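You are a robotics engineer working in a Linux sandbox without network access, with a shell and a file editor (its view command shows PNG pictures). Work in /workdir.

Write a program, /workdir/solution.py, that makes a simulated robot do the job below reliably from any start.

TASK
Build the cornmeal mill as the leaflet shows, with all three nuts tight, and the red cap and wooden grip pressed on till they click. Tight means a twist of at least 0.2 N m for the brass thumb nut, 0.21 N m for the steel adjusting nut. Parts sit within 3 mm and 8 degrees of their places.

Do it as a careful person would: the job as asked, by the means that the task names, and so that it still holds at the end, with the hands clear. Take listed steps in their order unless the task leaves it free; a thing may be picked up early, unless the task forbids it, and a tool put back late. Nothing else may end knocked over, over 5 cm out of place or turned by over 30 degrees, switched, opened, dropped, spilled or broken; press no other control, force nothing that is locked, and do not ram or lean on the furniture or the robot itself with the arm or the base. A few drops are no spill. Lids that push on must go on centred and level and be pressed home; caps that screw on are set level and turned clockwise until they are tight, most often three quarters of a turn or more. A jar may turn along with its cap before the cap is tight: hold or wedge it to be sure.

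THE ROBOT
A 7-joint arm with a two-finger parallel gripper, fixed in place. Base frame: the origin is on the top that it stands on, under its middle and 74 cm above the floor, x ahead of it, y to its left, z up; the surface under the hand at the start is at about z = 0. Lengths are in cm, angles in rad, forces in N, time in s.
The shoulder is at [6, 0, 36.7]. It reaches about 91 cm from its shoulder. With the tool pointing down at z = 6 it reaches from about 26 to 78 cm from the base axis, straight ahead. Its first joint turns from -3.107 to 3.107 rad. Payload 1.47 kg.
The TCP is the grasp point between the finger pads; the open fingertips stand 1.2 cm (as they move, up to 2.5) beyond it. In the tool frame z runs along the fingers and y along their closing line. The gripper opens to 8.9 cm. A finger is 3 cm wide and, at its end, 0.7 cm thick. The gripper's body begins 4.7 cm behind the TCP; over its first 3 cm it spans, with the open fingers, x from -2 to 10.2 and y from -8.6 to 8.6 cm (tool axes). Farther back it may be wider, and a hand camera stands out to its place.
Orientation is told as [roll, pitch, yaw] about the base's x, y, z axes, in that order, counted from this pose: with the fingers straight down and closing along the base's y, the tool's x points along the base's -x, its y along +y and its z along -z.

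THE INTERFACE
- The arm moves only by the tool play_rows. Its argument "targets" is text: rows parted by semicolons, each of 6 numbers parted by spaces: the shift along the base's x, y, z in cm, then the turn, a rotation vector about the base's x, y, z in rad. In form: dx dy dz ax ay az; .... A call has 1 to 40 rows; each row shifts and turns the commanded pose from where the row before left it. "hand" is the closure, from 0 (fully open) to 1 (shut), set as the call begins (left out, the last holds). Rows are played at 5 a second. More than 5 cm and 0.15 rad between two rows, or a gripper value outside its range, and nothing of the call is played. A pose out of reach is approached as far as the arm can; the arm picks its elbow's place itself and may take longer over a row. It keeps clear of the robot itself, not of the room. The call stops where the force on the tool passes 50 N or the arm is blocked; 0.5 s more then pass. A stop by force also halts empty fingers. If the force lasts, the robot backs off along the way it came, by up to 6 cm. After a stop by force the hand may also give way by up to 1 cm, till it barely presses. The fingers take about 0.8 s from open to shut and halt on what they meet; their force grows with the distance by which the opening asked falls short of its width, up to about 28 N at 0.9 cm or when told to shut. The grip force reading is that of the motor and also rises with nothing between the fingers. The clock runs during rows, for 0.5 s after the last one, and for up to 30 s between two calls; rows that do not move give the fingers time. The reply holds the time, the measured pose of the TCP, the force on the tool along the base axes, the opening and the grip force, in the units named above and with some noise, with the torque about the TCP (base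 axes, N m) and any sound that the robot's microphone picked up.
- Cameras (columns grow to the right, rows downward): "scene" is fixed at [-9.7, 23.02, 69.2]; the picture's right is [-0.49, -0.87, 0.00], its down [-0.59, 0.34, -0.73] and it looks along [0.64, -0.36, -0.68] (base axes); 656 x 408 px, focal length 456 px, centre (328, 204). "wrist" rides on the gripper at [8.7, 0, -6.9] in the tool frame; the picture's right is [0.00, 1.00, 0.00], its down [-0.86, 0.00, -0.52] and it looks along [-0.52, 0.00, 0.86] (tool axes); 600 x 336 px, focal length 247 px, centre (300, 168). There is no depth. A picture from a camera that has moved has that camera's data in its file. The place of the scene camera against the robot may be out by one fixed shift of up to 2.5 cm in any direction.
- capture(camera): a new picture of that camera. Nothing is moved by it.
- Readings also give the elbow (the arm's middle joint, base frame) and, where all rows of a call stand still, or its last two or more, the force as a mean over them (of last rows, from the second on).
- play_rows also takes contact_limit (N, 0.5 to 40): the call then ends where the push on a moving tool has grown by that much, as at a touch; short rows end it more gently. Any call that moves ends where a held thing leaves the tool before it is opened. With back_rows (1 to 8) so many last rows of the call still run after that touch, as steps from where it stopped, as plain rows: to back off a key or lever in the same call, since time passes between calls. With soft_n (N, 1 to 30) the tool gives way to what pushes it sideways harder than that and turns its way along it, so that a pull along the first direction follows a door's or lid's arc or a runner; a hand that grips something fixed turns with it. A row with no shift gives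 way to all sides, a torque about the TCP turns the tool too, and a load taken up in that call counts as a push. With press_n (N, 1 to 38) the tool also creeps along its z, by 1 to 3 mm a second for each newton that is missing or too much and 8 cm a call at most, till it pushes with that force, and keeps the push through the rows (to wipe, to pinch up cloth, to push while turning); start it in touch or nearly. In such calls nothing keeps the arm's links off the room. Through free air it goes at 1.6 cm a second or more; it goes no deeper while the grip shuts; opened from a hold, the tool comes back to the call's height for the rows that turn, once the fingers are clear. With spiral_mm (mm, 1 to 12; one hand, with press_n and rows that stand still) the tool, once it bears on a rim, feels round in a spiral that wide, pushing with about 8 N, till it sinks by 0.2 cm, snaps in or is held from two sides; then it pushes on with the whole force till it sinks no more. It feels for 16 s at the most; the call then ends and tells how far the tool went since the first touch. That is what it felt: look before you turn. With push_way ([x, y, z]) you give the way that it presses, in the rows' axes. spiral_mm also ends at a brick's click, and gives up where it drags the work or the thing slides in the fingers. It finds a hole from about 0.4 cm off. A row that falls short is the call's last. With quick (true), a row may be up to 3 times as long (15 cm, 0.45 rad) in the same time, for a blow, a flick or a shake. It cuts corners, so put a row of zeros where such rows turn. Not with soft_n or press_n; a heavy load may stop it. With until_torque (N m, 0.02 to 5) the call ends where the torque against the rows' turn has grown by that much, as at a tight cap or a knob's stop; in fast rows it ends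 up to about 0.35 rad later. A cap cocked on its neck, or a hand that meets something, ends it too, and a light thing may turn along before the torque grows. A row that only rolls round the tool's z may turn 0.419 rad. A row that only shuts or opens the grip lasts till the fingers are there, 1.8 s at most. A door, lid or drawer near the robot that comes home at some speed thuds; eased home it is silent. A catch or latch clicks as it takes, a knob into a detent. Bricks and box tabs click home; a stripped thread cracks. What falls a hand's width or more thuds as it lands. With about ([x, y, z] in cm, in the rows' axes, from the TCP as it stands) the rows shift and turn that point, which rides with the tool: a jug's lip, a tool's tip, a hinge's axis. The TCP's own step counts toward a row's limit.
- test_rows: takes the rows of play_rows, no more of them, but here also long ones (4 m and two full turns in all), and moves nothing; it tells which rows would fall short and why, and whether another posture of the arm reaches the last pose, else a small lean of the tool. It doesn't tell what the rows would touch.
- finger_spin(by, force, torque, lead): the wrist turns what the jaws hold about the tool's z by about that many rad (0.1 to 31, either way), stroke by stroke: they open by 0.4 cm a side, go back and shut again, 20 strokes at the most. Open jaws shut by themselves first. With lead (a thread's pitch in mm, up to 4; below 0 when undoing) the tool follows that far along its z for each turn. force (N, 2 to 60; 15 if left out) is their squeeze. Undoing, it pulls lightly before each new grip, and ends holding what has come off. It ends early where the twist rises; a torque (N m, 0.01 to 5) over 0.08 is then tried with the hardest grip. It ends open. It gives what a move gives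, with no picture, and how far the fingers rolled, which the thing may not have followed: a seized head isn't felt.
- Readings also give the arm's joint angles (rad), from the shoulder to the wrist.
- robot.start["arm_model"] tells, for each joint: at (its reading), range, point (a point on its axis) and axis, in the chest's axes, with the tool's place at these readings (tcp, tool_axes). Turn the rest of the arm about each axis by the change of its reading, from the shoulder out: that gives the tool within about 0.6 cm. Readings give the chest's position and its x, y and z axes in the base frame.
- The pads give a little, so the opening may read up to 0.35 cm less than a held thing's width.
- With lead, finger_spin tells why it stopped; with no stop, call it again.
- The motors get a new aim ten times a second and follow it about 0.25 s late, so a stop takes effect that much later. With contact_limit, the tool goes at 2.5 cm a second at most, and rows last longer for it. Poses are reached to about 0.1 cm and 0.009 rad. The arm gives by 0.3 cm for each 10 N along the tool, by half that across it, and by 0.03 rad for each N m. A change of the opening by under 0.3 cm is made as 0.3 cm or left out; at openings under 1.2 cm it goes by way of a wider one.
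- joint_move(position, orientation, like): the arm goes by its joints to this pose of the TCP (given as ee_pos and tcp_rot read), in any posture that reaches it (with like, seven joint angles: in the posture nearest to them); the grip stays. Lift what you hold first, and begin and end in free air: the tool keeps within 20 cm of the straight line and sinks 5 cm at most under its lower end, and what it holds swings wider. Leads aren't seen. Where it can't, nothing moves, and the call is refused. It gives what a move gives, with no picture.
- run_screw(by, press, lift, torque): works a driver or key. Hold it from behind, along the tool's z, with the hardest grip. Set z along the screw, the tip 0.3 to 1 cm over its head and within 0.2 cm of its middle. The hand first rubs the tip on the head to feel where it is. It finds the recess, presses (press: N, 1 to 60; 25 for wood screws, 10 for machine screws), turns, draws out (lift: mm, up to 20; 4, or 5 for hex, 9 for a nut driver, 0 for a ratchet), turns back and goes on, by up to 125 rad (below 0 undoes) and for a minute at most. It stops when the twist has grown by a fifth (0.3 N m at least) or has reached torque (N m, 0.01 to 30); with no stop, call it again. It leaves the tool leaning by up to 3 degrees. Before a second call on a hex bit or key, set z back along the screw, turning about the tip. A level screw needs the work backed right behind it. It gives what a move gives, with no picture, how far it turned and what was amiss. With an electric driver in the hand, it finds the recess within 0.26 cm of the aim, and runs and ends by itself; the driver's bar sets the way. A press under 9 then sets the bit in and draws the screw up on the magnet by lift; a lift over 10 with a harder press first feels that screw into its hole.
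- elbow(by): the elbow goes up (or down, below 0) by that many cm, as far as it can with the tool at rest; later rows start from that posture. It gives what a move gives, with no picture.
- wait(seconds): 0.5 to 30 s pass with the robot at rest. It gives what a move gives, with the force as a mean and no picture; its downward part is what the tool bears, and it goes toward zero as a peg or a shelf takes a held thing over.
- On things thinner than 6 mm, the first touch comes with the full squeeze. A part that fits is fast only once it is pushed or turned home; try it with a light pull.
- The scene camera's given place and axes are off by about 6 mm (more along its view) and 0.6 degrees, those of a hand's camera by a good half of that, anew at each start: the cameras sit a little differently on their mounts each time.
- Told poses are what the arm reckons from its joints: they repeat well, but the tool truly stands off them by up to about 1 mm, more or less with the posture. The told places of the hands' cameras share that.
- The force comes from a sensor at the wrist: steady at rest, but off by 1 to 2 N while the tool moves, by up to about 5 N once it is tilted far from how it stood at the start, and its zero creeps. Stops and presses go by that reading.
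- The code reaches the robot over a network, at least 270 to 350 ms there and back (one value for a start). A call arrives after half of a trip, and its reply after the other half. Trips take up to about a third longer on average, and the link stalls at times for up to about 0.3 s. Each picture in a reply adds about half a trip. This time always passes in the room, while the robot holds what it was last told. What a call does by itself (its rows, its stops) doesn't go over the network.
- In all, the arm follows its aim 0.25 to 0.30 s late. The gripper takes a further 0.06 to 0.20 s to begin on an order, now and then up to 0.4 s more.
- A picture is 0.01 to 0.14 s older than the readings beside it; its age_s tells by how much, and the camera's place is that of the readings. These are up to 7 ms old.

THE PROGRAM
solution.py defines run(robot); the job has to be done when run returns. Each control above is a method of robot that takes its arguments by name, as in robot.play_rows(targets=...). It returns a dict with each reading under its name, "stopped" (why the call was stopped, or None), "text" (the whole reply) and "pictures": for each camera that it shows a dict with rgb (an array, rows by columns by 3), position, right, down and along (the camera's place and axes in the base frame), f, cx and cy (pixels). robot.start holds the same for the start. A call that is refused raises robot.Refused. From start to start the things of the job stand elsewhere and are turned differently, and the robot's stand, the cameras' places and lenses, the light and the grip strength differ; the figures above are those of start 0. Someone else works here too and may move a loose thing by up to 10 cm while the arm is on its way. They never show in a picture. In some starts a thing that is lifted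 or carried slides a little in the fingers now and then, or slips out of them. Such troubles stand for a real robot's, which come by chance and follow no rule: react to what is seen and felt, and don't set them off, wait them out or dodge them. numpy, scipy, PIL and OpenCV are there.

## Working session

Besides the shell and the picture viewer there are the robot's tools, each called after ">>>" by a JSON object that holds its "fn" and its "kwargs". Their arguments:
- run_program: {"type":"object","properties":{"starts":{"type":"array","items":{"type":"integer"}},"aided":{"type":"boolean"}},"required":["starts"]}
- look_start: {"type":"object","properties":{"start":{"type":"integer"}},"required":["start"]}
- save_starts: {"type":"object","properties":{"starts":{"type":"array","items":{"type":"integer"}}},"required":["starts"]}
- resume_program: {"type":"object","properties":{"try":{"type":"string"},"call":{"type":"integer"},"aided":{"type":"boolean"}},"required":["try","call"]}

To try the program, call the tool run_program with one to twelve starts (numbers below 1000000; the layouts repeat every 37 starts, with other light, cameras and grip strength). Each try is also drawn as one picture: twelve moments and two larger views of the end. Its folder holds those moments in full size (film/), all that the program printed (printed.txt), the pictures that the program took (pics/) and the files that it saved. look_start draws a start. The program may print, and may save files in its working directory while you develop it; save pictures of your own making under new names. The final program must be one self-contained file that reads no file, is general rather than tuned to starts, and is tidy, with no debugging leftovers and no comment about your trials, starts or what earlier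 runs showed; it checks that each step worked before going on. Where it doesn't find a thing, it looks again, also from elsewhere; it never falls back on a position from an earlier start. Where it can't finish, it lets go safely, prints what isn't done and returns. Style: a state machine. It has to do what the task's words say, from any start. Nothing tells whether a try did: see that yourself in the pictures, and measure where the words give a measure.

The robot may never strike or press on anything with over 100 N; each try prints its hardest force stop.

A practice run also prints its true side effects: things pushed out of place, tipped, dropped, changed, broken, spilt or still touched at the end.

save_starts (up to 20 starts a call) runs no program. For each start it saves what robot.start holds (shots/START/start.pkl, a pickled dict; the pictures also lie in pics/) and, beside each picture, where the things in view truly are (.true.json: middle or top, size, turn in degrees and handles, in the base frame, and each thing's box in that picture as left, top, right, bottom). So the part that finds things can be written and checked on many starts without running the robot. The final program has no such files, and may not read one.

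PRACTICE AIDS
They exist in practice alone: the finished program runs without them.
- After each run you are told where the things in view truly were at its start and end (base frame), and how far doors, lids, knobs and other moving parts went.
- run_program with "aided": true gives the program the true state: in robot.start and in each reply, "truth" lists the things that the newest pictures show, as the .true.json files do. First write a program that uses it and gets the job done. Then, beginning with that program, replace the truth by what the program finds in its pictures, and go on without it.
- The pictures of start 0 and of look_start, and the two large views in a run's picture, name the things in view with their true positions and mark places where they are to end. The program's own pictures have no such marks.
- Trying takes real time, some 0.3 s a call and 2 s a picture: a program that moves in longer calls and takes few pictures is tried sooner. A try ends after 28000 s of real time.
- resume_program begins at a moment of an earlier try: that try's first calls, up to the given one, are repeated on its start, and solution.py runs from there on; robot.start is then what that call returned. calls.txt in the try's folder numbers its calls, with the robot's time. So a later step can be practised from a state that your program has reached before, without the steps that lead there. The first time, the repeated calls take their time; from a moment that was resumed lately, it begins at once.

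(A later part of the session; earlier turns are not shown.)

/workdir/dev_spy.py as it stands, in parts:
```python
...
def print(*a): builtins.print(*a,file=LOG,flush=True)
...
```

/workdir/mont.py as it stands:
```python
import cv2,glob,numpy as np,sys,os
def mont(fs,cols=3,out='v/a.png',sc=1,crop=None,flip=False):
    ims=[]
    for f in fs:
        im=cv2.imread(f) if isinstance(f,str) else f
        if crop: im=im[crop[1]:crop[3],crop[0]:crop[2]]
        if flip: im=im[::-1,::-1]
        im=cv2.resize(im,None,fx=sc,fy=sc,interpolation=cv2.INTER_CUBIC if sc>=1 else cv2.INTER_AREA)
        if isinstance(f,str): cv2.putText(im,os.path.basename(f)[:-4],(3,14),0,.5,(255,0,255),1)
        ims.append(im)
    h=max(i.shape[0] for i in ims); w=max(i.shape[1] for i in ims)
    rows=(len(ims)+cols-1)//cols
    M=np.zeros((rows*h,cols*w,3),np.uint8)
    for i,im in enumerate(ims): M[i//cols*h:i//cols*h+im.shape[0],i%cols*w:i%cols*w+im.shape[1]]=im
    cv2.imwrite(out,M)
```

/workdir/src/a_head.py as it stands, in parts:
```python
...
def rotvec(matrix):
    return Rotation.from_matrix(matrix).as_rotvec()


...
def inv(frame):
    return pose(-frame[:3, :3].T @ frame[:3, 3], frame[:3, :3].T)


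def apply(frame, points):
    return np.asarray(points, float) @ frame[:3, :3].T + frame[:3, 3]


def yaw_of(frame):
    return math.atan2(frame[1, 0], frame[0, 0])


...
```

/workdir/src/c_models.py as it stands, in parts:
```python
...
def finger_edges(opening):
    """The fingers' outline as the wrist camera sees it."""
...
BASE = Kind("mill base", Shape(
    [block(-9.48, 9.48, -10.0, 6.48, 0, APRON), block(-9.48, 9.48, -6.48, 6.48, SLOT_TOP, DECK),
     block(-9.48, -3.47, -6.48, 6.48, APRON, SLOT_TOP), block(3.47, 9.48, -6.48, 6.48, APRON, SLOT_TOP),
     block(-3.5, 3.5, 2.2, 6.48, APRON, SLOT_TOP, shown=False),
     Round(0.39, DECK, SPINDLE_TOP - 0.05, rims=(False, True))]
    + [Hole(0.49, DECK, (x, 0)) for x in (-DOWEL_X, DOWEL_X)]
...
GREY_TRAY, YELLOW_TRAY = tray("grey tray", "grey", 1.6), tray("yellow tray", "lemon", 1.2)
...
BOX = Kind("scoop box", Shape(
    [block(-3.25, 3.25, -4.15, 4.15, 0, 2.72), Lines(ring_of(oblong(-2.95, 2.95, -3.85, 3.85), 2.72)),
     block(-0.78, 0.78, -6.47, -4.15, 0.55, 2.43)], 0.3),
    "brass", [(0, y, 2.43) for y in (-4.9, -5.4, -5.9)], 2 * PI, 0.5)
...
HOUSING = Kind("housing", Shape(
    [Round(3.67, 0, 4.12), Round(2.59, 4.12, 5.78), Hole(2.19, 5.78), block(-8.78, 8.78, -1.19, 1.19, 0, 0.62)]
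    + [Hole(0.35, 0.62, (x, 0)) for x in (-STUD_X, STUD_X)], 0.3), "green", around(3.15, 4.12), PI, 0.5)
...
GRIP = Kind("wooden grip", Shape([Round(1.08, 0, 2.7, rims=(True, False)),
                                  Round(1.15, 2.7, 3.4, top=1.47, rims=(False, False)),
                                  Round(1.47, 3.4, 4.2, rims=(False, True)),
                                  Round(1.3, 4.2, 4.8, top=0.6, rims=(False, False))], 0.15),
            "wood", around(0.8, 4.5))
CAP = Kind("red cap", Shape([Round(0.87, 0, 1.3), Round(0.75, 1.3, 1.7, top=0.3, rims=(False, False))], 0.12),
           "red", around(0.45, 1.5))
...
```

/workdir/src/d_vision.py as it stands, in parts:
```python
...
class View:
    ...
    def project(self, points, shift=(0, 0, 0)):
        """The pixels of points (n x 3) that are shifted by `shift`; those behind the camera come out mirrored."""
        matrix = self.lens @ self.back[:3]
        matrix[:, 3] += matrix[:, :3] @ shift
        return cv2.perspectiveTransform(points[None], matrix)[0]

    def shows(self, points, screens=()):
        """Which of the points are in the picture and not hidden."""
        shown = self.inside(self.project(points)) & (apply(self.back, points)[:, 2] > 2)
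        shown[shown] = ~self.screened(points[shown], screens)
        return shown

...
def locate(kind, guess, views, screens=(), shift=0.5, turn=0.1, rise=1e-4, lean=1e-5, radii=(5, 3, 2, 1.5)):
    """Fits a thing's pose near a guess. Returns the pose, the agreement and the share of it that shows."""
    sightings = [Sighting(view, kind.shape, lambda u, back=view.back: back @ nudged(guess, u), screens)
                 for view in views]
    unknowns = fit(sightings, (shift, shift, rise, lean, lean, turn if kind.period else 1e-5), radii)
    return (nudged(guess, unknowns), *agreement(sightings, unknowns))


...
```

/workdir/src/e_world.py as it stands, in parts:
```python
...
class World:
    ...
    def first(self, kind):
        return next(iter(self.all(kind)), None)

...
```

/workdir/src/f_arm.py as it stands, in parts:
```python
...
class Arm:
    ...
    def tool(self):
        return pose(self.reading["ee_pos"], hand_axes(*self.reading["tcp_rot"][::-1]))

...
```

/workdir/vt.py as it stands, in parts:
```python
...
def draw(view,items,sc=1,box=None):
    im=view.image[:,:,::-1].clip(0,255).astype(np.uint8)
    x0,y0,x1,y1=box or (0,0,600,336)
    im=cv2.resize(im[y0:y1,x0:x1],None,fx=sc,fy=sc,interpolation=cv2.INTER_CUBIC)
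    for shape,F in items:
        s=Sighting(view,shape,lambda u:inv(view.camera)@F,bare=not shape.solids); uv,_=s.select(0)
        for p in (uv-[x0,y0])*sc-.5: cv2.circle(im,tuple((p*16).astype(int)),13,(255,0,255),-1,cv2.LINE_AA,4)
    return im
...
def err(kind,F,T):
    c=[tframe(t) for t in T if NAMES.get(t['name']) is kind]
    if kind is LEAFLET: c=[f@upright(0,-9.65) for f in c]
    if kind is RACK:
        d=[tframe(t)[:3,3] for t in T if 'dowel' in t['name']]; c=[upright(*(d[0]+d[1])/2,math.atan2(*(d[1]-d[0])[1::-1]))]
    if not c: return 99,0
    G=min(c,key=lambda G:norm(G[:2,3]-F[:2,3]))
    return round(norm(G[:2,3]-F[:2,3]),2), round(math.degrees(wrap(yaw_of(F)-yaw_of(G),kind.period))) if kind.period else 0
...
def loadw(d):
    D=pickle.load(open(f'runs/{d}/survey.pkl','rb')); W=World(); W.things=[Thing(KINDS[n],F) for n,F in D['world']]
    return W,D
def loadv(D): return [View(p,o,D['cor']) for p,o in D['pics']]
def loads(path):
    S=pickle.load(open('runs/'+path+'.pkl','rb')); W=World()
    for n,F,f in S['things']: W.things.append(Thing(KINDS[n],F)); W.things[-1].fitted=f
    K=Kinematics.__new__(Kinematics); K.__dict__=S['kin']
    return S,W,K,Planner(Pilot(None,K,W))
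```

```bash
cd /workdir && cat src/h_scout.py src/i_job.py; cat build.sh dev_spy.py dev_tail.py lg.sh vt.py
```

```text
# ---------------------------------------------------------------- looking round

OVERVIEWS = ((34, 1.0, 0.1), (40, 0.65, 0.6), (40, -0.1, 0.6), (34, 0.0, 0.1))
SIDE_VIEWS = ((36, 1.7, 0.5), (36, -0.9, 0.5))
# twist, tilt and roll of the hand, the camera's distance, the base's offset in the picture, and the opening
ROUND_VIEWS = ((-2.4, 0, 0, 31, 0, 8.9), (-1.5, -0.4, 0, 30, 7, 8.9), (-0.7, 0.3, 0, 33, -9, 5.3),
               (0, 0, 0.35, 31, 0, 5.3), (0.9, 0.5, 0, 30, 0, 2.7), (2.3, -0.3, 0, 31, -6, 8.9))


class Scout:
    """Takes the camera to where it sees things, and keeps the world up to date."""

    def __init__(self, pilot):
        self.pilot, self.arm, self.world = pilot, pilot.arm, pilot.world

    def view_from(self, radius, heading, tilt):
        place = ARM_AXIS + (radius * math.cos(heading), radius * math.sin(heading), 35)
        self.pilot.travel(pose(place, hand_axes(heading + PI, tilt)))
        return self.arm.look()

    def view_of(self, point, distance, twist=0.0, tilts=(0.5, 0.7, 0.3, 0.9, 0.0), roll=0.0, aside=0.0, above=0.0):
        """A list with a view of the point, or an empty one if there is no room for that."""
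        for extra in (0, 4, 8):
            for tilt in tilts:
                spot = self.pilot.viewpoint(point, distance + extra, twist, tilt, roll, aside, above)
                if spot:
                    self.pilot.travel(spot[0], joints=spot[1])
                    return [self.arm.look()]
        return []

    def survey(self):
        """Finds the base, calibrates the camera on it, and finds everything else."""
        arm, world = self.arm, self.world
        world.things = []
        arm.shift(max(0.0, 35 - arm.tool[2, 3]) * UP, 4.0, hand=1.0)
        views = [self.view_from(*spot) for spot in OVERVIEWS]
        if not world.search([BASE], views):
            views += [self.view_from(*spot) for spot in SIDE_VIEWS]
            if not world.search([BASE], views):
                raise Setback("the mill base is not in sight")
        base = world.first(BASE)
        world.search([LEAFLET], views, base.position, 40)
        around_base = []
        for twist, tilt, roll, distance, aside, opening in ROUND_VIEWS:
            arm.grip(opening)
            around_base += self.view_of(base.position + 8 * UP, distance, twist, (tilt,), roll, aside)
        frame, arm.correction, agreed = calibrate(base.frame, around_base)
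        if len(around_base) < 4 or agreed < 0.55:
            raise Setback("the pictures of the mill base do not agree")
        base.frame, world.things = upright(*frame[:2, 3], 0, yaw_of(frame)), [base]
        for view in views + around_base:
            view.correct(arm.correction)
        world.search([LEAFLET], views + around_base, base.position, 40)
        world.search(list(TRAYS), views + around_base)
        arm.grip(0)
        for thing in world.all(*TRAYS):
            views += self.view_of(thing.position, 38, 0.0, above=7) + self.view_of(thing.position, 30, 0.6, above=4)
        world.search(PARTS + [RACK], views)
        self.find_dowels(views, 2)

    def find_dowels(self, views, count):
        for rack in self.world.all(RACK):
            rated = [self.world.rate(DOWEL, rack.frame @ upright(x, 0, 0.3), views) for x in (-2.5, 2.5)]
            rated = [(sureness, frame) for sureness, frame in rated if sureness > SURE
                     and all(norm(frame[:3, 3] - other.position) > 1 for other in self.world.all(DOWEL))]
            self.world.things += [Thing(DOWEL, frame) for _, frame in sorted(rated, key=lambda r: -r[0])[:count]]

    def seek(self, kind, near=None):
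        """Looks for a thing that is missing: first round the place where it was, then everywhere."""
        world, views = self.world, []
        self.arm.grip(0)
        spots = [(near, 30, twist) for twist in (0.0, 1.2, -1.2) if near is not None]
        spots += [(thing.position, 34, twist) for twist in (-0.7, 1.3) for thing in world.all(*TRAYS, BASE)]
        for point, distance, twist in spots:
            views += self.view_of(point, distance, twist, above=5)
            if kind is DOWEL:
                self.find_dowels(views[-3:], 1)
            elif views:
                world.search([kind], views[-3:])
            if any(not thing.fitted for thing in world.all(kind)):
                return True
        return kind is not DOWEL and bool(world.search([kind], [self.view_from(*spot) for spot in OVERVIEWS]))

    def confirm(self, thing, view):
        """Brings a thing's pose up to date from a view. A thing that has gone from there is looked for round
        about in that view, and forgotten if it is not found. Tells whether it was where it was thought to be."""
        world = self.world
        sureness, frame = world.rate(thing.kind, thing.frame, [view], (thing,))
        print('confirm', thing.kind.name, round(sureness, 2), frame[:3, 3] - thing.position, wrap(yaw_of(frame) - yaw_of(thing.frame)))  #D
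        if sureness > 0.38 and norm(frame[:3, 3] - thing.position) < 0.7:
            thing.frame = frame
            return True
        world.things.remove(thing)
        if thing.kind is not DOWEL:
            world.search([thing.kind], [view], thing.position, 14)
        return False


# ---------------------------------------------------------------- the job

class Job:
    """A state machine: each state is a method that does its part and names the next state."""

    def __init__(self, robot):
        self.arm, self.world = Arm(robot), World()
        self.pilot = Pilot(self.arm, Kinematics(robot.start), self.world)
        self.planner, self.scout = Planner(self.pilot), Scout(self.pilot)
        self.done, self.setbacks, self.last_seen = 0, 0, None
        self.thing = self.plan = self.held = self.view = self.seat = None

    def run(self, state="survey"):
        while state != "stop":
            try:
                print('==', state, self.step.kind.name if self.done < len(STEPS) else '')  #D
                hook(self, state)  #D
                state = getattr(self, state)()
            except Setback as setback:
                print(f"{state}: {setback}")
                raise  #D

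    @property
    def step(self):
        return STEPS[self.done]

    @property
    def base(self):
        return self.world.first(BASE)

    @property
    def load(self):
        return self.thing.kind.shape, self.held

    def carried(self):
        """The held thing's pose."""
        return self.arm.tool @ self.held

    def expect_held(self):
        if abs(self.arm.opening - self.plan.grasp.width + 0.1) > min(0.45, 0.3 + self.plan.grasp.width / 10):
            raise Setback(f"the {self.thing.kind.name} is not in the fingers")

    def survey(self):
        self.scout.survey()
        return "choose"

    def choose(self):
        """Plans how to take the next part to its seat, or else to a handier place."""
        if self.done == len(STEPS):
            return "stop"
        loose = [thing for thing in self.world.all(self.step.kind) if not thing.fitted]
        if not loose:
            return "seek"
        for planning in (lambda thing: self.planner.to_seat(thing, thing.frame, self.step),
                         lambda thing: self.planner.parking(thing, self.step)):
            for self.thing in loose:
                self.plan = planning(self.thing)
                if self.plan:
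                    return "approach"
        raise Setback(f"the {self.step.kind.name} can't be reached")

    def seek(self):
        if not self.scout.seek(self.step.kind, self.last_seen):
            raise Setback(f"the {self.step.kind.name} is not in sight")
        return "choose"

    def approach(self):
        """Hovers over the part and sees that it is still there."""
        thing, grasp = self.thing, self.plan.grasp
        self.last_seen = thing.position
        self.arm.grip(grasp.loose)
        self.pilot.travel(thing.frame @ shifted(grasp.frame, 6 * grasp.way))
        self.view = self.arm.look()
        return "grasp" if self.scout.confirm(thing, self.view) else "choose"

    def grasp(self):
        arm, thing, grasp = self.arm, self.thing, self.plan.grasp
        above = thing.frame @ shifted(grasp.frame, min(2.5, thing.kind.height + 0.6) * grasp.way)
        if arm.line(above, 1.0, contact_limit=6) or arm.line(thing.frame @ grasp.frame, 0.3, contact_limit=5):
            raise Setback(f"the fingers met something on their way to the {thing.kind.name}")
        arm.settle(thing.frame @ grasp.frame, within=0.04)
        arm.grip(0)
        self.expect_held()
        view = arm.look()
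        self.held = measure_hold(thing, self.view, view, self.world.screens(thing))
        print('held', (inv(grasp.frame) - self.held)[:3, 3], rotvec(self.held[:3, :3] @ grasp.frame[:3, :3]))  #D
        arm.shift((3.0 if thing.kind is DOWEL else 2.5) * UP, 0.5)
        self.expect_held()
        return "park" if self.plan.parking else "slide" if thing.kind is BOX else "aim"

    def carry(self, frame):
        self.pilot.travel(frame @ inv(self.held), self.load, (self.thing,))
        self.expect_held()

    def park(self):
        """Sets the part down at a handier place."""
        spot = self.plan.poses[-1]
        self.carry(shifted(spot, 2.5 * UP))
        self.lower(spot, spot[2, 3] - 0.3, ())
        self.let_go()
        return "choose"

    def let_go(self):
        arm, thing, grasp = self.arm, self.thing, self.plan.grasp
        frame = self.carried()
        thing.frame = upright(*frame[:3, 3], yaw_of(frame))
        arm.grip(grasp.loose)
        self.held = None
        arm.shift(frame[:3, :3] @ grasp.way * 2.5, 0.7)

    def sight(self, frame):
        """Carries the part to beside `frame`, where it leaves the seat in view, and looks.
        Returns the base's pose as it appears from there."""
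        thing, tool = self.thing, frame @ inv(self.held)
        back = np.cross(tool[:3, 1], UP)
        back *= np.sign(back @ (tool[:3, 3] - apply(tool, CAMERA_MOUNT[:3, 3]))) / norm(back)
        obstacles = self.pilot.obstacles((thing,))
        for aside in (min(thing.kind.shape.high[1], 3.5) + 1.5, 2.0, 0.0):
            spot = shifted(frame, aside * back + 1.5 * UP)
            joints = self.pilot.kinematics.solve(spot @ inv(self.held))
            if joints is not None and self.pilot.room_at(joints, round(self.arm.opening, 1), self.load, obstacles) > 0.8:
                break
        self.carry(spot)
        self.view = view = self.arm.look()
        self.held = track_hold(thing.kind, self.held, view)
        thing.frame = view.tool @ self.held
        seen, agreed, _ = locate(BASE, self.base.frame, [view], self.world.screens(self.base), 0.3, 0.02, 0.1, 0.003)
        print('base', round(agreed, 2), seen[:3, 3] - self.base.position, rotvec(seen[:3, :3] @ self.base.frame[:3, :3].T))  #D
        if agreed < 0.35:
            raise Setback("the mill base is not where it was")
        return seen

    def aim(self):
        """Finds the seat exactly, and brings the part over it."""
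        step, arm = self.step, self.arm
        over, last = self.plan.poses
        seen = self.sight(over)
        gate = step.gates[0] if step.kind is LOWER else step.gates[-1]
        point, yaw = apply(seen, (*step.seat[:2, 3], gate)), yaw_of(last) + yaw_of(seen) - yaw_of(self.base.frame)
        if step.rider:
            rider = self.world.first(step.rider[0])
            guess = seen @ inv(self.base.frame) @ rider.frame
            frame, agreed, _ = locate(rider.kind, guess, [self.view], self.world.screens(rider), 0.15, 0.15)
            print('rider', round(agreed, 2), frame[:3, 3] - guess[:3, 3], wrap(yaw_of(frame) - yaw_of(guess)))  #D
            point = apply(frame @ step.rider[1], (0, 0, gate - rider.position[2]))
            if step.kind is CRANK:
                yaw += wrap(yaw_of(frame) - yaw, UPPER.period)
        self.seat = upright(*point[:2], point[2] - gate + step.seat[2, 3], yaw)
        arm.line(shifted(self.seat, (over[2, 3] - step.seat[2, 3] + 1.0) * UP) @ inv(self.held), 1.0)
        return "insert"

    def lower(self, seat, bottom, gates):
        """Lowers the held part along the upright line through `seat`, to the height `bottom` or to a touch. It is
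        lined up afresh just over each gate and goes slowly there. Tells whether it touched."""
        arm = self.arm

        def tool_at(height):
            return shifted(seat, (height - seat[2, 3]) * UP) @ inv(self.held)

        for gate in [gate for gate in gates if bottom < gate < self.carried()[2, 3] + 0.05] + [bottom + 0.3]:
            if self.carried()[2, 3] > gate + 0.45 and arm.line(tool_at(gate + 0.3), 0.45, contact_limit=5):
                return True
            if gate in gates:
                arm.settle(tool_at(min(gate + 0.25, self.carried()[2, 3])), self.held[:3, 3])
            if arm.shift((max(bottom, gate - 0.5) - self.carried()[2, 3]) * UP, 0.08, contact_limit=3.5):
                return True
        return False

    def insert(self):
        step, seat = self.step, self.seat
        gates = [gate + seat[2, 3] - step.seat[2, 3] for gate in step.gates]
        goal = seat[2, 3] + step.short
        for _ in range(4):
            touched = self.lower(seat, goal - (0.0 if step.short else 0.3), gates)
            self.expect_held()
            height = self.carried()[2, 3]
            print('lowered', touched, round(height - seat[2, 3], 2), self.carried()[:2, 3] - seat[:2, 3], self.arm.force)  #D
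            if height < goal + 0.3 or step.finish in ("screw", "press"):
                return "release"
            self.arm.play([np.zeros(6)] * 2, press_n=6, spiral_mm=3, push_way=[0, 0, -1])
            now = self.carried()
            print('spiral', now[:3, 3] - seat[:3, 3])  #D
            if now[2, 3] < height - 0.15:
                seat = upright(*now[:2, 3], seat[2, 3], yaw_of(now))
            if now[2, 3] < goal + 0.3:
                return "release"
        raise Setback(f"the {step.kind.name} does not go on")

    def slide(self):
        """Puts the scoop box into the slot as far as the hand can take it."""
        arm = self.arm
        seen = self.sight(shifted(self.plan.poses[0], 1.0 * UP))
        change = upright(*seen[:3, 3], yaw_of(seen)) @ inv(self.base.frame)
        first, *others = [change @ frame @ inv(self.held) for frame in self.plan.poses]
        stopped = arm.line(shifted(first, 2 * UP), 1.0, contact_limit=5) or arm.line(first, 0.4, contact_limit=5)
        arm.settle(first, apply(self.held, (0, 4.15, 0)), 0.04)
        for tool in others:
            stopped = stopped or arm.line(tool, 0.3, contact_limit=5)
        if stopped and norm(arm.tool[:3, 3] - others[-1][:3, 3]) > 0.5:
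            raise Setback("the scoop box does not go into the slot")
        return "release"

    def release(self):
        self.let_go()
        return self.step.finish

    def push(self):
        """Pushes the scoop box home with shut fingers."""
        arm, base = self.arm, self.base.frame
        start, end = (inv(base) @ self.thing.frame)[1, 3] - 6.47 - 0.7, self.step.seat[1, 3] - 6.47
        others, options = self.pilot.obstacles((self.thing,)), []
        for turn in range(4):
            axes = hand_axes(turn * PI / 2)
            half = PAD_HALF if turn % 2 else 0.7
            tools = [base @ pose((0, y - half, 2.0 + fingertip(0)), axes) for y in (start, end + 0.5)]
            options.append((sum(self.planner.strain(tool, (0.0,), others, 3.0) for tool in tools), turn, tools))
        cost, _, (first, last) = min(options)
        if cost == math.inf:
            raise Setback("there is no room to push the scoop box")
        arm.grip(0)
        self.pilot.travel(shifted(first, 2.5 * UP))
        arm.line(first, 0.5, contact_limit=5)
        way = base[:3, 1]
        arm.line(shifted(last, -1.3 * way), 0.4, contact_limit=4) or arm.line(last, 0.08, contact_limit=2.5)
        print('pushed', apply(inv(last), arm.tool[:3, 3]))  #D
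        arm.shift(-0.8 * way, 0.4)
        arm.shift(3 * UP)
        return "check"

    def screw(self):
        raise Setback("todo")

    def press(self):
        raise Setback("todo")

    def check(self):
        """Sees that the part sits where it belongs."""
        step, thing, arm = self.step, self.thing, self.arm
        guess = self.base.frame @ step.seat
        thing.frame = upright(*guess[:3, 3], yaw_of(thing.frame))
        clear = max(SPINDLE_TOP + 3.0 + 2.5 - arm.tool[2, 3], 0)
        arm.shift(min(clear, 6) * UP)
        view = arm.look()
        frame, agreed, share = locate(thing.kind, thing.frame, [view], self.world.screens(thing), 0.3, 0.1, 0.3)
        print('check', round(agreed, 2), round(share, 2), (inv(guess) @ frame)[:3, 3], wrap(yaw_of(frame) - yaw_of(guess), thing.kind.period or 1))  #D
        thing.fitted = True
        self.done += 1
        return "choose"


def run(robot):
    Job(robot).run()
#!/bin/bash
# usage: build.sh final | build.sh "dict(until=3,resume='...')" [experiment.py]
cd /workdir
if [ "$1" = final ]; then cat src/[a-i]_*.py | grep -v '#D$' > solution.py
else (echo "import os; os.environ['OPENBLAS_NUM_THREADS']=os.environ['OMP_NUM_THREADS']='1'"; cat src/[a-i]_*.py dev_spy.py dev_tail.py $2; echo "DEV=${1:-dict()}") > solution.py; fi
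python3 -m py_compile solution.py
import builtins,pickle,traceback,os,time
np.set_printoptions(suppress=True,precision=3,linewidth=200)
cv2.setNumThreads(1)
LOG=open('log.txt','w')
def print(*a): builtins.print(*a,file=LOG,flush=True)
class Spy:
    def __init__(s,r):
        s.r=r; s.start=r.start; s.Refused=r.Refused; s.n=0; s.pics=[]; s.truth={}; s.now=[]; s.opening=r.start.get('opening'); s.note(r.start)
    def note(s,x):
        for t in x.get('truth') or []: s.truth[(t['name'],tuple(t['centre']))]=t
        if x.get('truth'): s.now=x['truth']
    def __getattr__(s,name):
        def call(**k):
            s.n+=1
            try: x=getattr(s.r,name)(**k)
            except s.r.Refused as e: print(f'  #{s.n}',name,k,'REFUSED',e); raise
            s.note(x)
            if name=='capture': s.pics.append((x['pictures']['wrist'],s.opening)); print(f'  #{s.n} capture'); return x
            s.opening=x['opening']
            if 'targets' in k:
                rows=np.array([r.split() for r in k['targets'].split(';')],float); k=dict(k,targets=(len(rows),rows.sum(0).round(3).tolist()))
            if name=='joint_move': k={'like':np.round(k['like'],2).tolist()}
            extra=[l for l in x['text'].split('\n') if not l.startswith(('time_s','ee_pos','tcp_rot','wrist_force','moment','opening','finger_force','joint angles','elbow','chest','truth','joints allow','mean force'))]
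            print(f'  #{s.n} t{x["time_s"]}',name,str(k).replace("'",''),'->',x['ee_pos'],x['tcp_rot'],'F',x['wrist_force'],'M',x['moment'],'o',x['opening'],x['finger_force'],x['joint angles'] if name=='joint_move' else '',x['stopped'] or '',' '.join(extra)[:400])
            return x
        return call


def hook(job,state):
    if state=='choose' or state in DEV.get('save',()):
        th=job.world.things
        pickle.dump(dict(state=state,things=[(t.kind.name,t.frame,t.fitted) for t in th],cor=job.arm.correction,kin=job.pilot.kinematics.__dict__,done=job.done,
            thing=th.index(job.thing) if job.thing in th else None,held=job.held,seat=job.seat,joints=job.arm.joints,plan=job.plan and (job.plan.grasp.__dict__,job.plan.poses,job.plan.parking)),open(f'st_{job.arm.robot.n}.pkl','wb'))
        print('saved',job.arm.robot.n,'cpu',round(time.process_time()))
    if state=='choose' and job.done>=DEV.get('until',99): raise Done()
class Done(Exception): pass
def run(robot):
    robot=Spy(robot); state='survey'
    if DEV.get('resume'):
        S=pickle.load(open(DEV['resume'],'rb')); robot.n=int(DEV['resume'].split('st_')[-1][:-4])
        global Kinematics
        K=Kinematics.__new__(Kinematics); K.__dict__=S['kin']; Kinematics=lambda s:K
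        job=Job(robot); job.arm.rest()
        kinds={k.name:k for k in globals().values() if isinstance(k,Kind)}
        for n,F,f in S['things']:
            job.world.things.append(Thing(kinds[n],F)); job.world.things[-1].fitted=f
        job.arm.correction=S['cor']; job.done=S['done']; state=S['state']; job.held=S['held']; job.seat=S['seat']
        if S['thing'] is not None: job.thing=job.world.things[S['thing']]
        if S['plan']:
            g=Grasp.__new__(Grasp); g.__dict__=S['plan'][0]; job.plan=Plan(g,*S['plan'][1:])
    else: job=Job(robot)
    try:
        if 'experiment' in globals(): experiment(job)
        else: job.run(state)
    except Done: pass
    except Exception:
        print(traceback.format_exc(limit=-3)); DEV["save"]=("end",); hook(job,"end")
    print('cpu',round(time.process_time()))
    pickle.dump(dict(pics=robot.pics,truth=list(robot.truth.values()),now=robot.now,world=[(t.kind.name,t.frame) for t in job.world.things],cor=job.arm.correction,start={k:v for k,v in robot.start.items() if k!='pictures'}),open('survey.pkl','wb'))
#!/bin/bash
# lg.sh run [from-pattern] : log without the call lines;  lg.sh run a b : calls a..b
f=/workdir/runs/$1/log.txt
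if [ -z "$2" ]; then grep -v '^  #' $f | cut -c1-${W:-200}; else awk -v a=$2 -v b=$3 '/^  #/{n=substr($1,2)+0} n>=a&&n<=b' $f | sed 's/play_rows //; s/targets: //; s/\b0\.0\b/0/g; s/, / /g' | cut -c1-${W:-260}; fi
import pickle,glob,time,sys
exec(''.join(open(f).read() for f in sorted(glob.glob('src/[a-g]_*.py'))))
from mont import mont
np.set_printoptions(suppress=True,precision=3,linewidth=150)
def load(s):
    sh,T=pickle.load(open(f'runs/009_start{s}/shots.pkl','rb'))
    return [(t,View(p,o,np.eye(4))) for t,p,o in sh],T
def tframe(t):
    a=np.radians(t['yaw']); F=upright(t['centre'][0],t['centre'][1],t['foot_top_z'][0],a)
    off={'cornmeal mill base':(0,1.75),'meal scoop box':(0,1.15),'green crank':(-3.4,0)}.get(t['name'],(0,0))
    return F@upright(*off)
def draw(view,items,sc=1,box=None):
    im=view.image[:,:,::-1].clip(0,255).astype(np.uint8)
    x0,y0,x1,y1=box or (0,0,600,336)
    im=cv2.resize(im[y0:y1,x0:x1],None,fx=sc,fy=sc,interpolation=cv2.INTER_CUBIC)
    for shape,F in items:
        s=Sighting(view,shape,lambda u:inv(view.camera)@F,bare=not shape.solids); uv,_=s.select(0)
        for p in (uv-[x0,y0])*sc-.5: cv2.circle(im,tuple((p*16).astype(int)),13,(255,0,255),-1,cv2.LINE_AA,4)
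    return im
def gridpts(g,z=0):
    x,y=np.meshgrid(np.arange(0,95,g),np.arange(-60,62,g)); P=np.c_[x.ravel(),y.ravel(),np.full(x.size,z)]
    return P[np.hypot(P[:,0]-6,P[:,1])<92]
NAMES={'cornmeal mill base':BASE,'meal scoop box':BOX,'steel dowel':DOWEL,'lower grinding burr':LOWER,'bronze bearing':BEARING,'upper grinding burr':UPPER,'green burr housing':HOUSING,'cream hopper':HOPPER,'green crank':CRANK,'black spacer':SPACER,'brass thumb nut':THUMB_NUT,'steel adjusting nut':STEEL_NUT,'red spindle cap':CAP,'wooden crank grip':GRIP,'mill leaflet':LEAFLET,'speckled enamel tray':GREY_TRAY,'pale yellow enamel tray':YELLOW_TRAY}
def err(kind,F,T):
    c=[tframe(t) for t in T if NAMES.get(t['name']) is kind]
    if kind is LEAFLET: c=[f@upright(0,-9.65) for f in c]
    if kind is RACK:
        d=[tframe(t)[:3,3] for t in T if 'dowel' in t['name']]; c=[upright(*(d[0]+d[1])/2,math.atan2(*(d[1]-d[0])[1::-1]))]
    if not c: return 99,0
    G=min(c,key=lambda G:norm(G[:2,3]-F[:2,3]))
    return round(norm(G[:2,3]-F[:2,3]),2), round(math.degrees(wrap(yaw_of(F)-yaw_of(G),kind.period))) if kind.period else 0
KINDS={k.name:k for k in list(NAMES.values())+[RACK]}
def loadw(d):
    D=pickle.load(open(f'runs/{d}/survey.pkl','rb')); W=World(); W.things=[Thing(KINDS[n],F) for n,F in D['world']]
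    return W,D
def loadv(D): return [View(p,o,D['cor']) for p,o in D['pics']]
def loads(path):
    S=pickle.load(open('runs/'+path+'.pkl','rb')); W=World()
    for n,F,f in S['things']: W.things.append(Thing(KINDS[n],F)); W.things[-1].fitted=f
    K=Kinematics.__new__(Kinematics); K.__dict__=S['kin']
    return S,W,K,Planner(Pilot(None,K,W))
```

```bash
cd /workdir && export OMP_NUM_THREADS=1 OPENBLAS_NUM_THREADS=1 && ls runs/012_start2 runs/012_start2/film && cat > u1.py <<'E'
exec(open('vt.py').read())
W,D=loadw('012_start2'); V=loadv(D)
for t in D['truth']:
    if 'base' in t['name'] or 'box' in t['name']: print(t['name'],t['centre'],t['yaw'],t['foot_top_z'],t.get('tilt'))
print([t for t in D['now'] if 'box' in t['name']])
B=W.first(BASE); print(B.frame[:3,3],math.degrees(yaw_of(B.frame)))
S,W2,K,P=loads('012_start2/st_76')
held=S['held']
ims=[draw(V[0],[(BOX.shape,W.first(BOX).frame)],1.6),draw(V[1],[(BOX.shape,V[1].tool@held)],1.6),draw(V[2],[(BOX.shape,V[2].tool@held),(BASE.shape,B.frame)],1.6)]
cv2.imwrite('v/a.png',np.vstack(ims))
E
python3 u1.py
```

```text
runs/012_start2:
calls.txt
film
film.png
log.txt
pics
printed.txt
solution.py
st_51.pkl
st_76.pkl
survey.pkl

runs/012_start2/film:
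00_0s.png
01_11s.png
02_23s.png
03_34s.png
04_46s.png
05_58s.png
06_68s.png
07_80s.png
08_93s.png
09_106s.png
10_121s.png
11_129s.png
cornmeal mill base [48.4, 28.0, 10.3] 101.0 [0.0, 20.5] 0
meal scoop box [30.8, 21.6, 1.8] 0.0 [0.4, 3.2] 0
meal scoop box [30.7, 21.6, 1.8] 0.0 [0.4, 3.2] 0
meal scoop box [30.7, 21.6, 4.4] 0.0 [3.0, 5.8] 0
meal scoop box [30.7, 21.6, 25.3] 0.0 [23.9, 26.7] 0
meal scoop box [59.0, 30.1, 24.5] 99.0 [22.2, 26.9] 10
meal scoop box [59.0, 30.1, 5.9] 99.0 [3.6, 8.2] 10
meal scoop box [59.0, 30.4, 5.5] 99.0 [3.2, 7.8] 10
meal scoop box [59.0, 30.5, 3.5] 99.0 [1.2, 5.8] 10
meal scoop box [58.3, 30.2, 3.4] 99.0 [1.2, 5.6] 9
[{'name': 'meal scoop box', 'centre': [58.3, 30.2, 3.4], 'size': [6.6, 10.8, 2.8], 'yaw': 99.0, 'tilt': 9, 'foot_top_z': [1.2, 5.6]}]
[46.638 27.67   0.   ] 101.07672580412094
```

View /workdir/v/a.png

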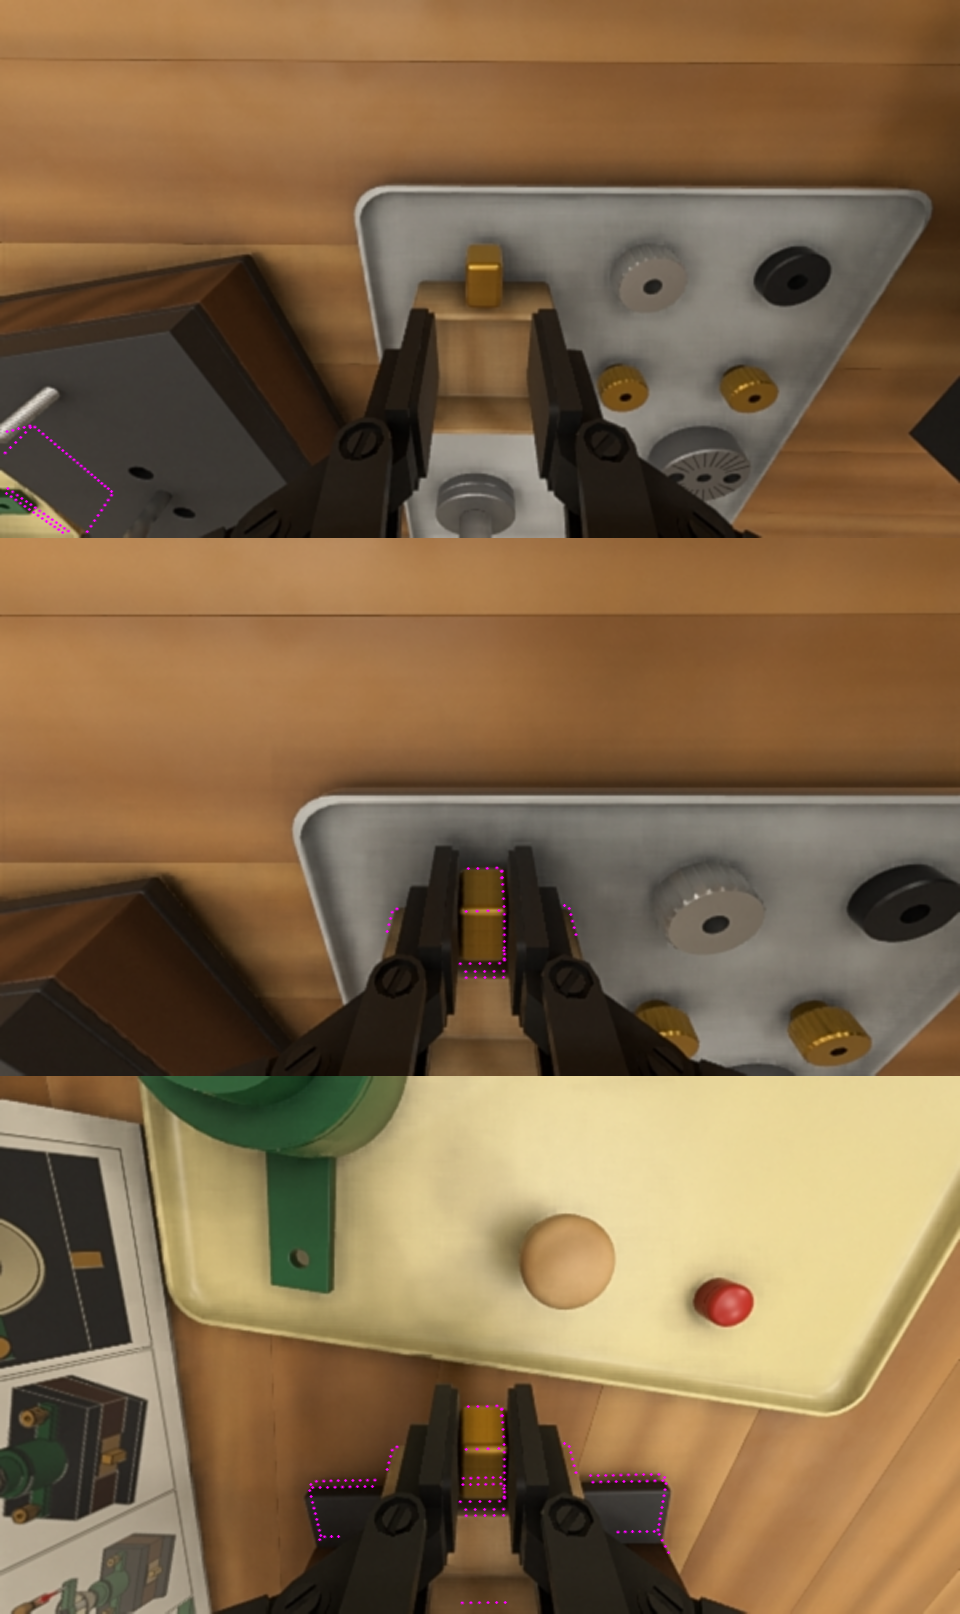

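```bash
cd /workdir && export OMP_NUM_THREADS=1 OPENBLAS_NUM_THREADS=1 && cat > u1.py <<'E'
exec(open('vt.py').read())
W,D=loadw('012_start2'); V=loadv(D)
B=W.first(BASE)
S,W2,K,P=loads('012_start2/st_76')
held=S['held']
v=V[2]; v.image=255*(v.image/255)**0.55
cv2.imwrite('v/a.png',draw(v,[(BASE.shape,B.frame)],5,(170,230,440,336)))
print(D['cor'][:3,3],rotvec(D['cor'][:3,:3]))
E
python3 u1.py
```

```text
[-0.061  0.04  -0.447] [-0.004 -0.004 -0.003]
```

View /workdir/v/a.png

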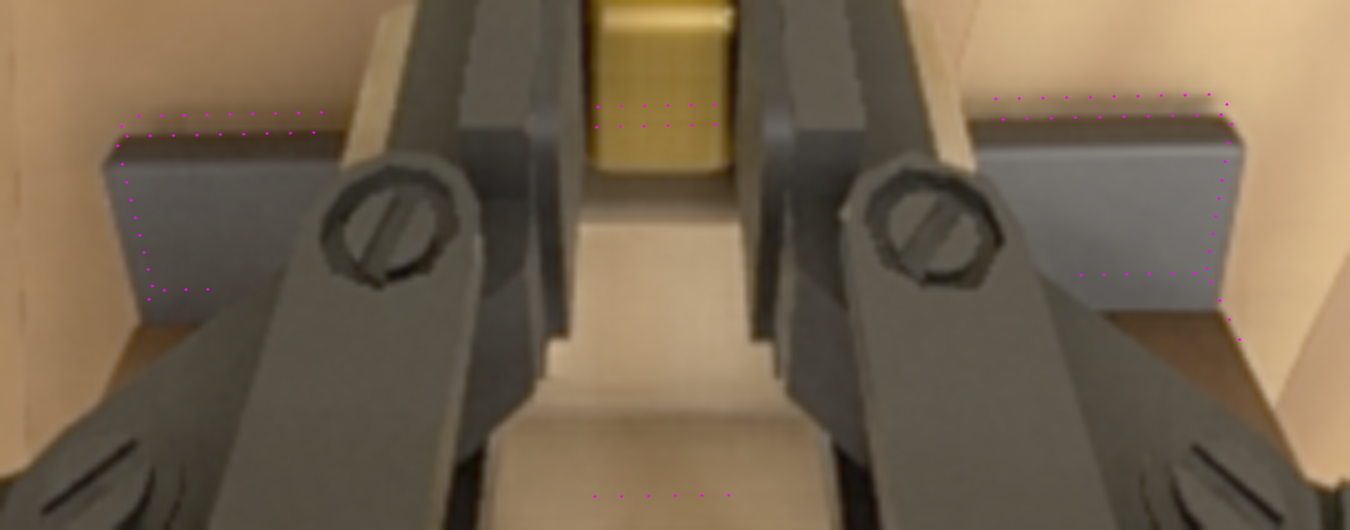

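```bash
cd /workdir && export OMP_NUM_THREADS=1 OPENBLAS_NUM_THREADS=1 && cat > u1.py <<'E'
exec(open('vt.py').read())
W,D=loadw('012_start2'); V=loadv(D)
B=W.first(BASE)
v=V[2]; v.image=255*(v.image/255)**0.7
cv2.imwrite('v/a.png',draw(v,[(t.kind.shape,t.frame) for t in W.things if t.kind is not BOX]+[(finger_edges(v.exact_opening),v.tool)],2.4))
print(v.tool, v.told[:3,3])
for k in (GRIP,CAP,HOUSING,YELLOW_TRAY,BASE):
    t=W.first(k); F,a,s=locate(k,t.frame,[v],(),.5,.05,radii=(8,5,3,2,1.5)); print(k.name,F[:3,3]-t.position,a,s,err(k,t.frame,D['truth']))
E
python3 u1.py; cat runs/012_start2/pics/*wrist.json | tail -c 700
```

```text
[[ 0.974  0.155  0.165 63.457]
 [ 0.151 -0.988  0.034 30.806]
 [ 0.168 -0.008 -0.986  8.487]
 [ 0.     0.     0.     1.   ]] [70.75 31.88 16.8 ]
wooden grip [-0.01   0.038  0.   ] 0.8580089489442685 1.0 (0.06, 0)
red cap [-0.035 -0.012  0.   ] 0.9012016542645206 1.0 (0.07, 0)
housing [-0.025  0.047  0.   ] 0.821120611155058 0.3627450980392157 (0.03, 0)
yellow tray [0.065 0.094 0.   ] 0.9145036636227053 0.41911764705882354 (99, 0)
mill base [-0.164 -0.093  0.   ] 0.42142839071000177 0.14853195164075994 (0.04, 0)
 [0.0337, -0.9696, 0.2422], "along": [0.0047, -0.2422, -0.9702], "f": 247.0, "cx": 300.0, "cy": 168.0, "age_s": 0.096}{"position": [30.8, 8.01, 16.61], "right": [-1.0, -0.0043, -0.0038], "down": [-0.0057, 0.8557, 0.5174], "along": [0.001, 0.5174, -0.8557], "f": 247.0, "cx": 300.0, "cy": 168.0, "age_s": 0.121}{"position": [30.63, 8.09, 10.57], "right": [-1.0, 0.0016, -0.0007], "down": [0.001, 0.8569, 0.5155], "along": [0.0014, 0.5155, -0.8569], "f": 247.0, "cx": 300.0, "cy": 168.0, "age_s": 0.125}{"position": [70.75, 31.88, 16.8], "right": [0.1549, -0.9879, -0.0083], "down": [-0.9189, -0.1471, 0.3658], "along": [-0.3627, -0.0491, -0.9307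], "f": 247.0, "cx": 300.0, "cy": 168.0, "age_s": 0.094}
```

View /workdir/v/a.png

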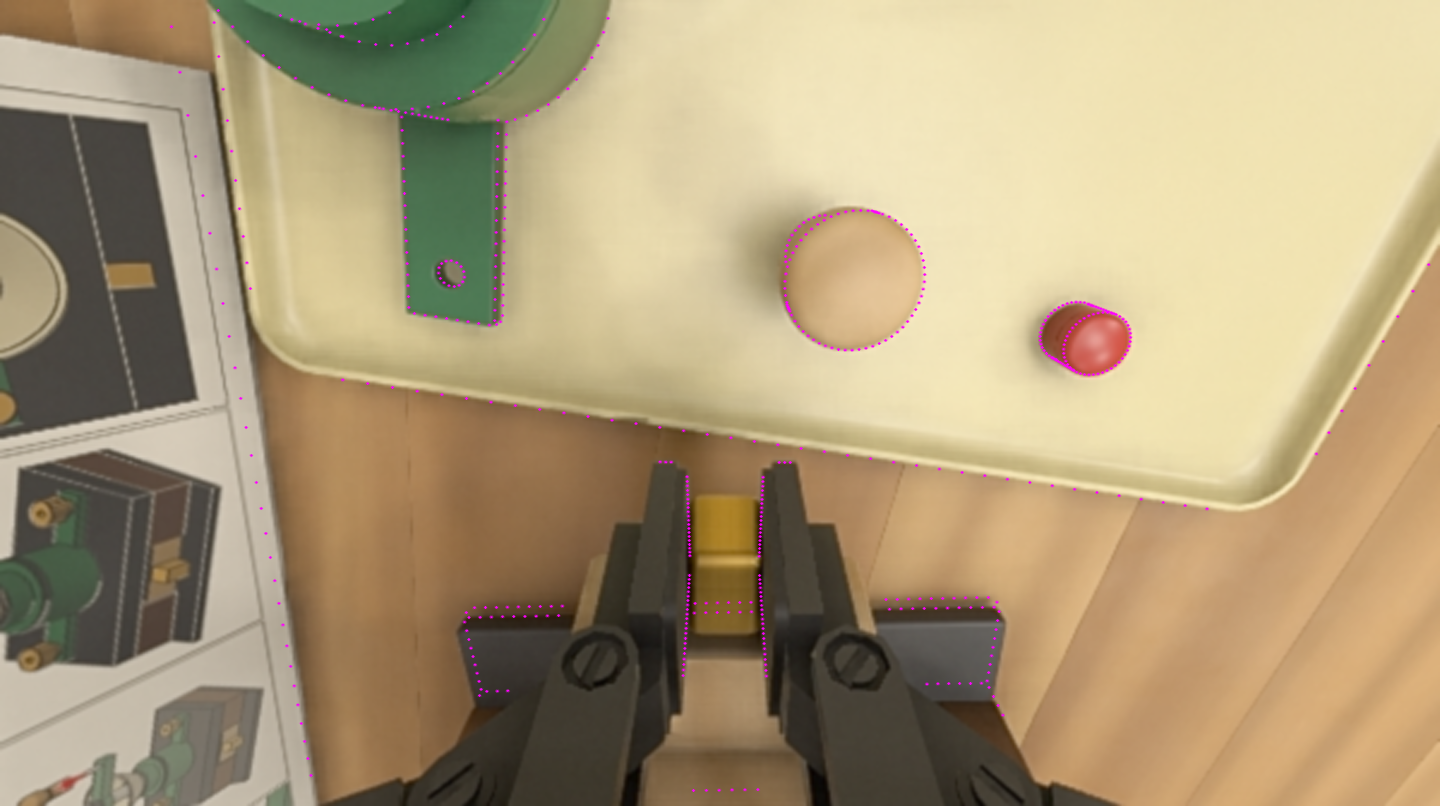

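```bash
cd /workdir && export OMP_NUM_THREADS=1 OPENBLAS_NUM_THREADS=1 && ls runs && cat > u1.py <<'E'
exec(open('vt.py').read())
c=[]
for r in ['010_start%d'%k for k in (0,2,13,15,16,18)]:
    W,D=loadw(r); V=loadv(D); B=W.first(BASE)
    for i,v in enumerate(V):
        e=apply(inv(B.frame),v.camera[:3,3]); P=apply(B.frame,[(-9.5,-10,0),(9.5,-10,0),(0,-6.5,2),(0,-10,0)])
        if v.shows(P).sum()>=3 and e[1]<-12: c.append((math.atan2(e[2],-e[1]-6),r,i,v,B,P))
c.sort(key=lambda e:e[0]); print([(round(x[0],2),x[1],x[2]) for x in c])
ims=[]
for _,r,i,v,B,P in c[:3]:
    uv=v.project(P).mean(0).astype(int); x0=np.clip(uv[0]-80,0,440); y0=np.clip(uv[1]-50,0,236)
    v.image=255*(v.image/255)**0.6
    ims.append(np.hstack([draw(v,s,4.5,(x0,y0,x0+160,y0+100)) for s in ([],[(BASE.shape,B.frame)])]))
cv2.imwrite('v/a.png',np.vstack(ims))
E
python3 u1.py
```

```text
002_start2
003_start0
004_start17
005_start17
006_start15
007_start15
007_start17
008_start15
009_start1
009_start14
009_start18
009_start4
009_start9
010_start0
010_start13
010_start15
010_start16
010_start18
010_start2
011_start2
012_start2
[(0.75, '010_start15', 0), (0.94, '010_start16', 11), (0.95, '010_start15', 1), (0.95, '010_start2', 11), (0.97, '010_start16', 5), (0.97, '010_start13', 5), (0.98, '010_start15', 13), (1.02, '010_start15', 9), (1.03, '010_start13', 11), (1.11, '010_start15', 12), (1.15, '010_start2', 5), (1.22, '010_start18', 7), (1.3, '010_start0', 4)]
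```

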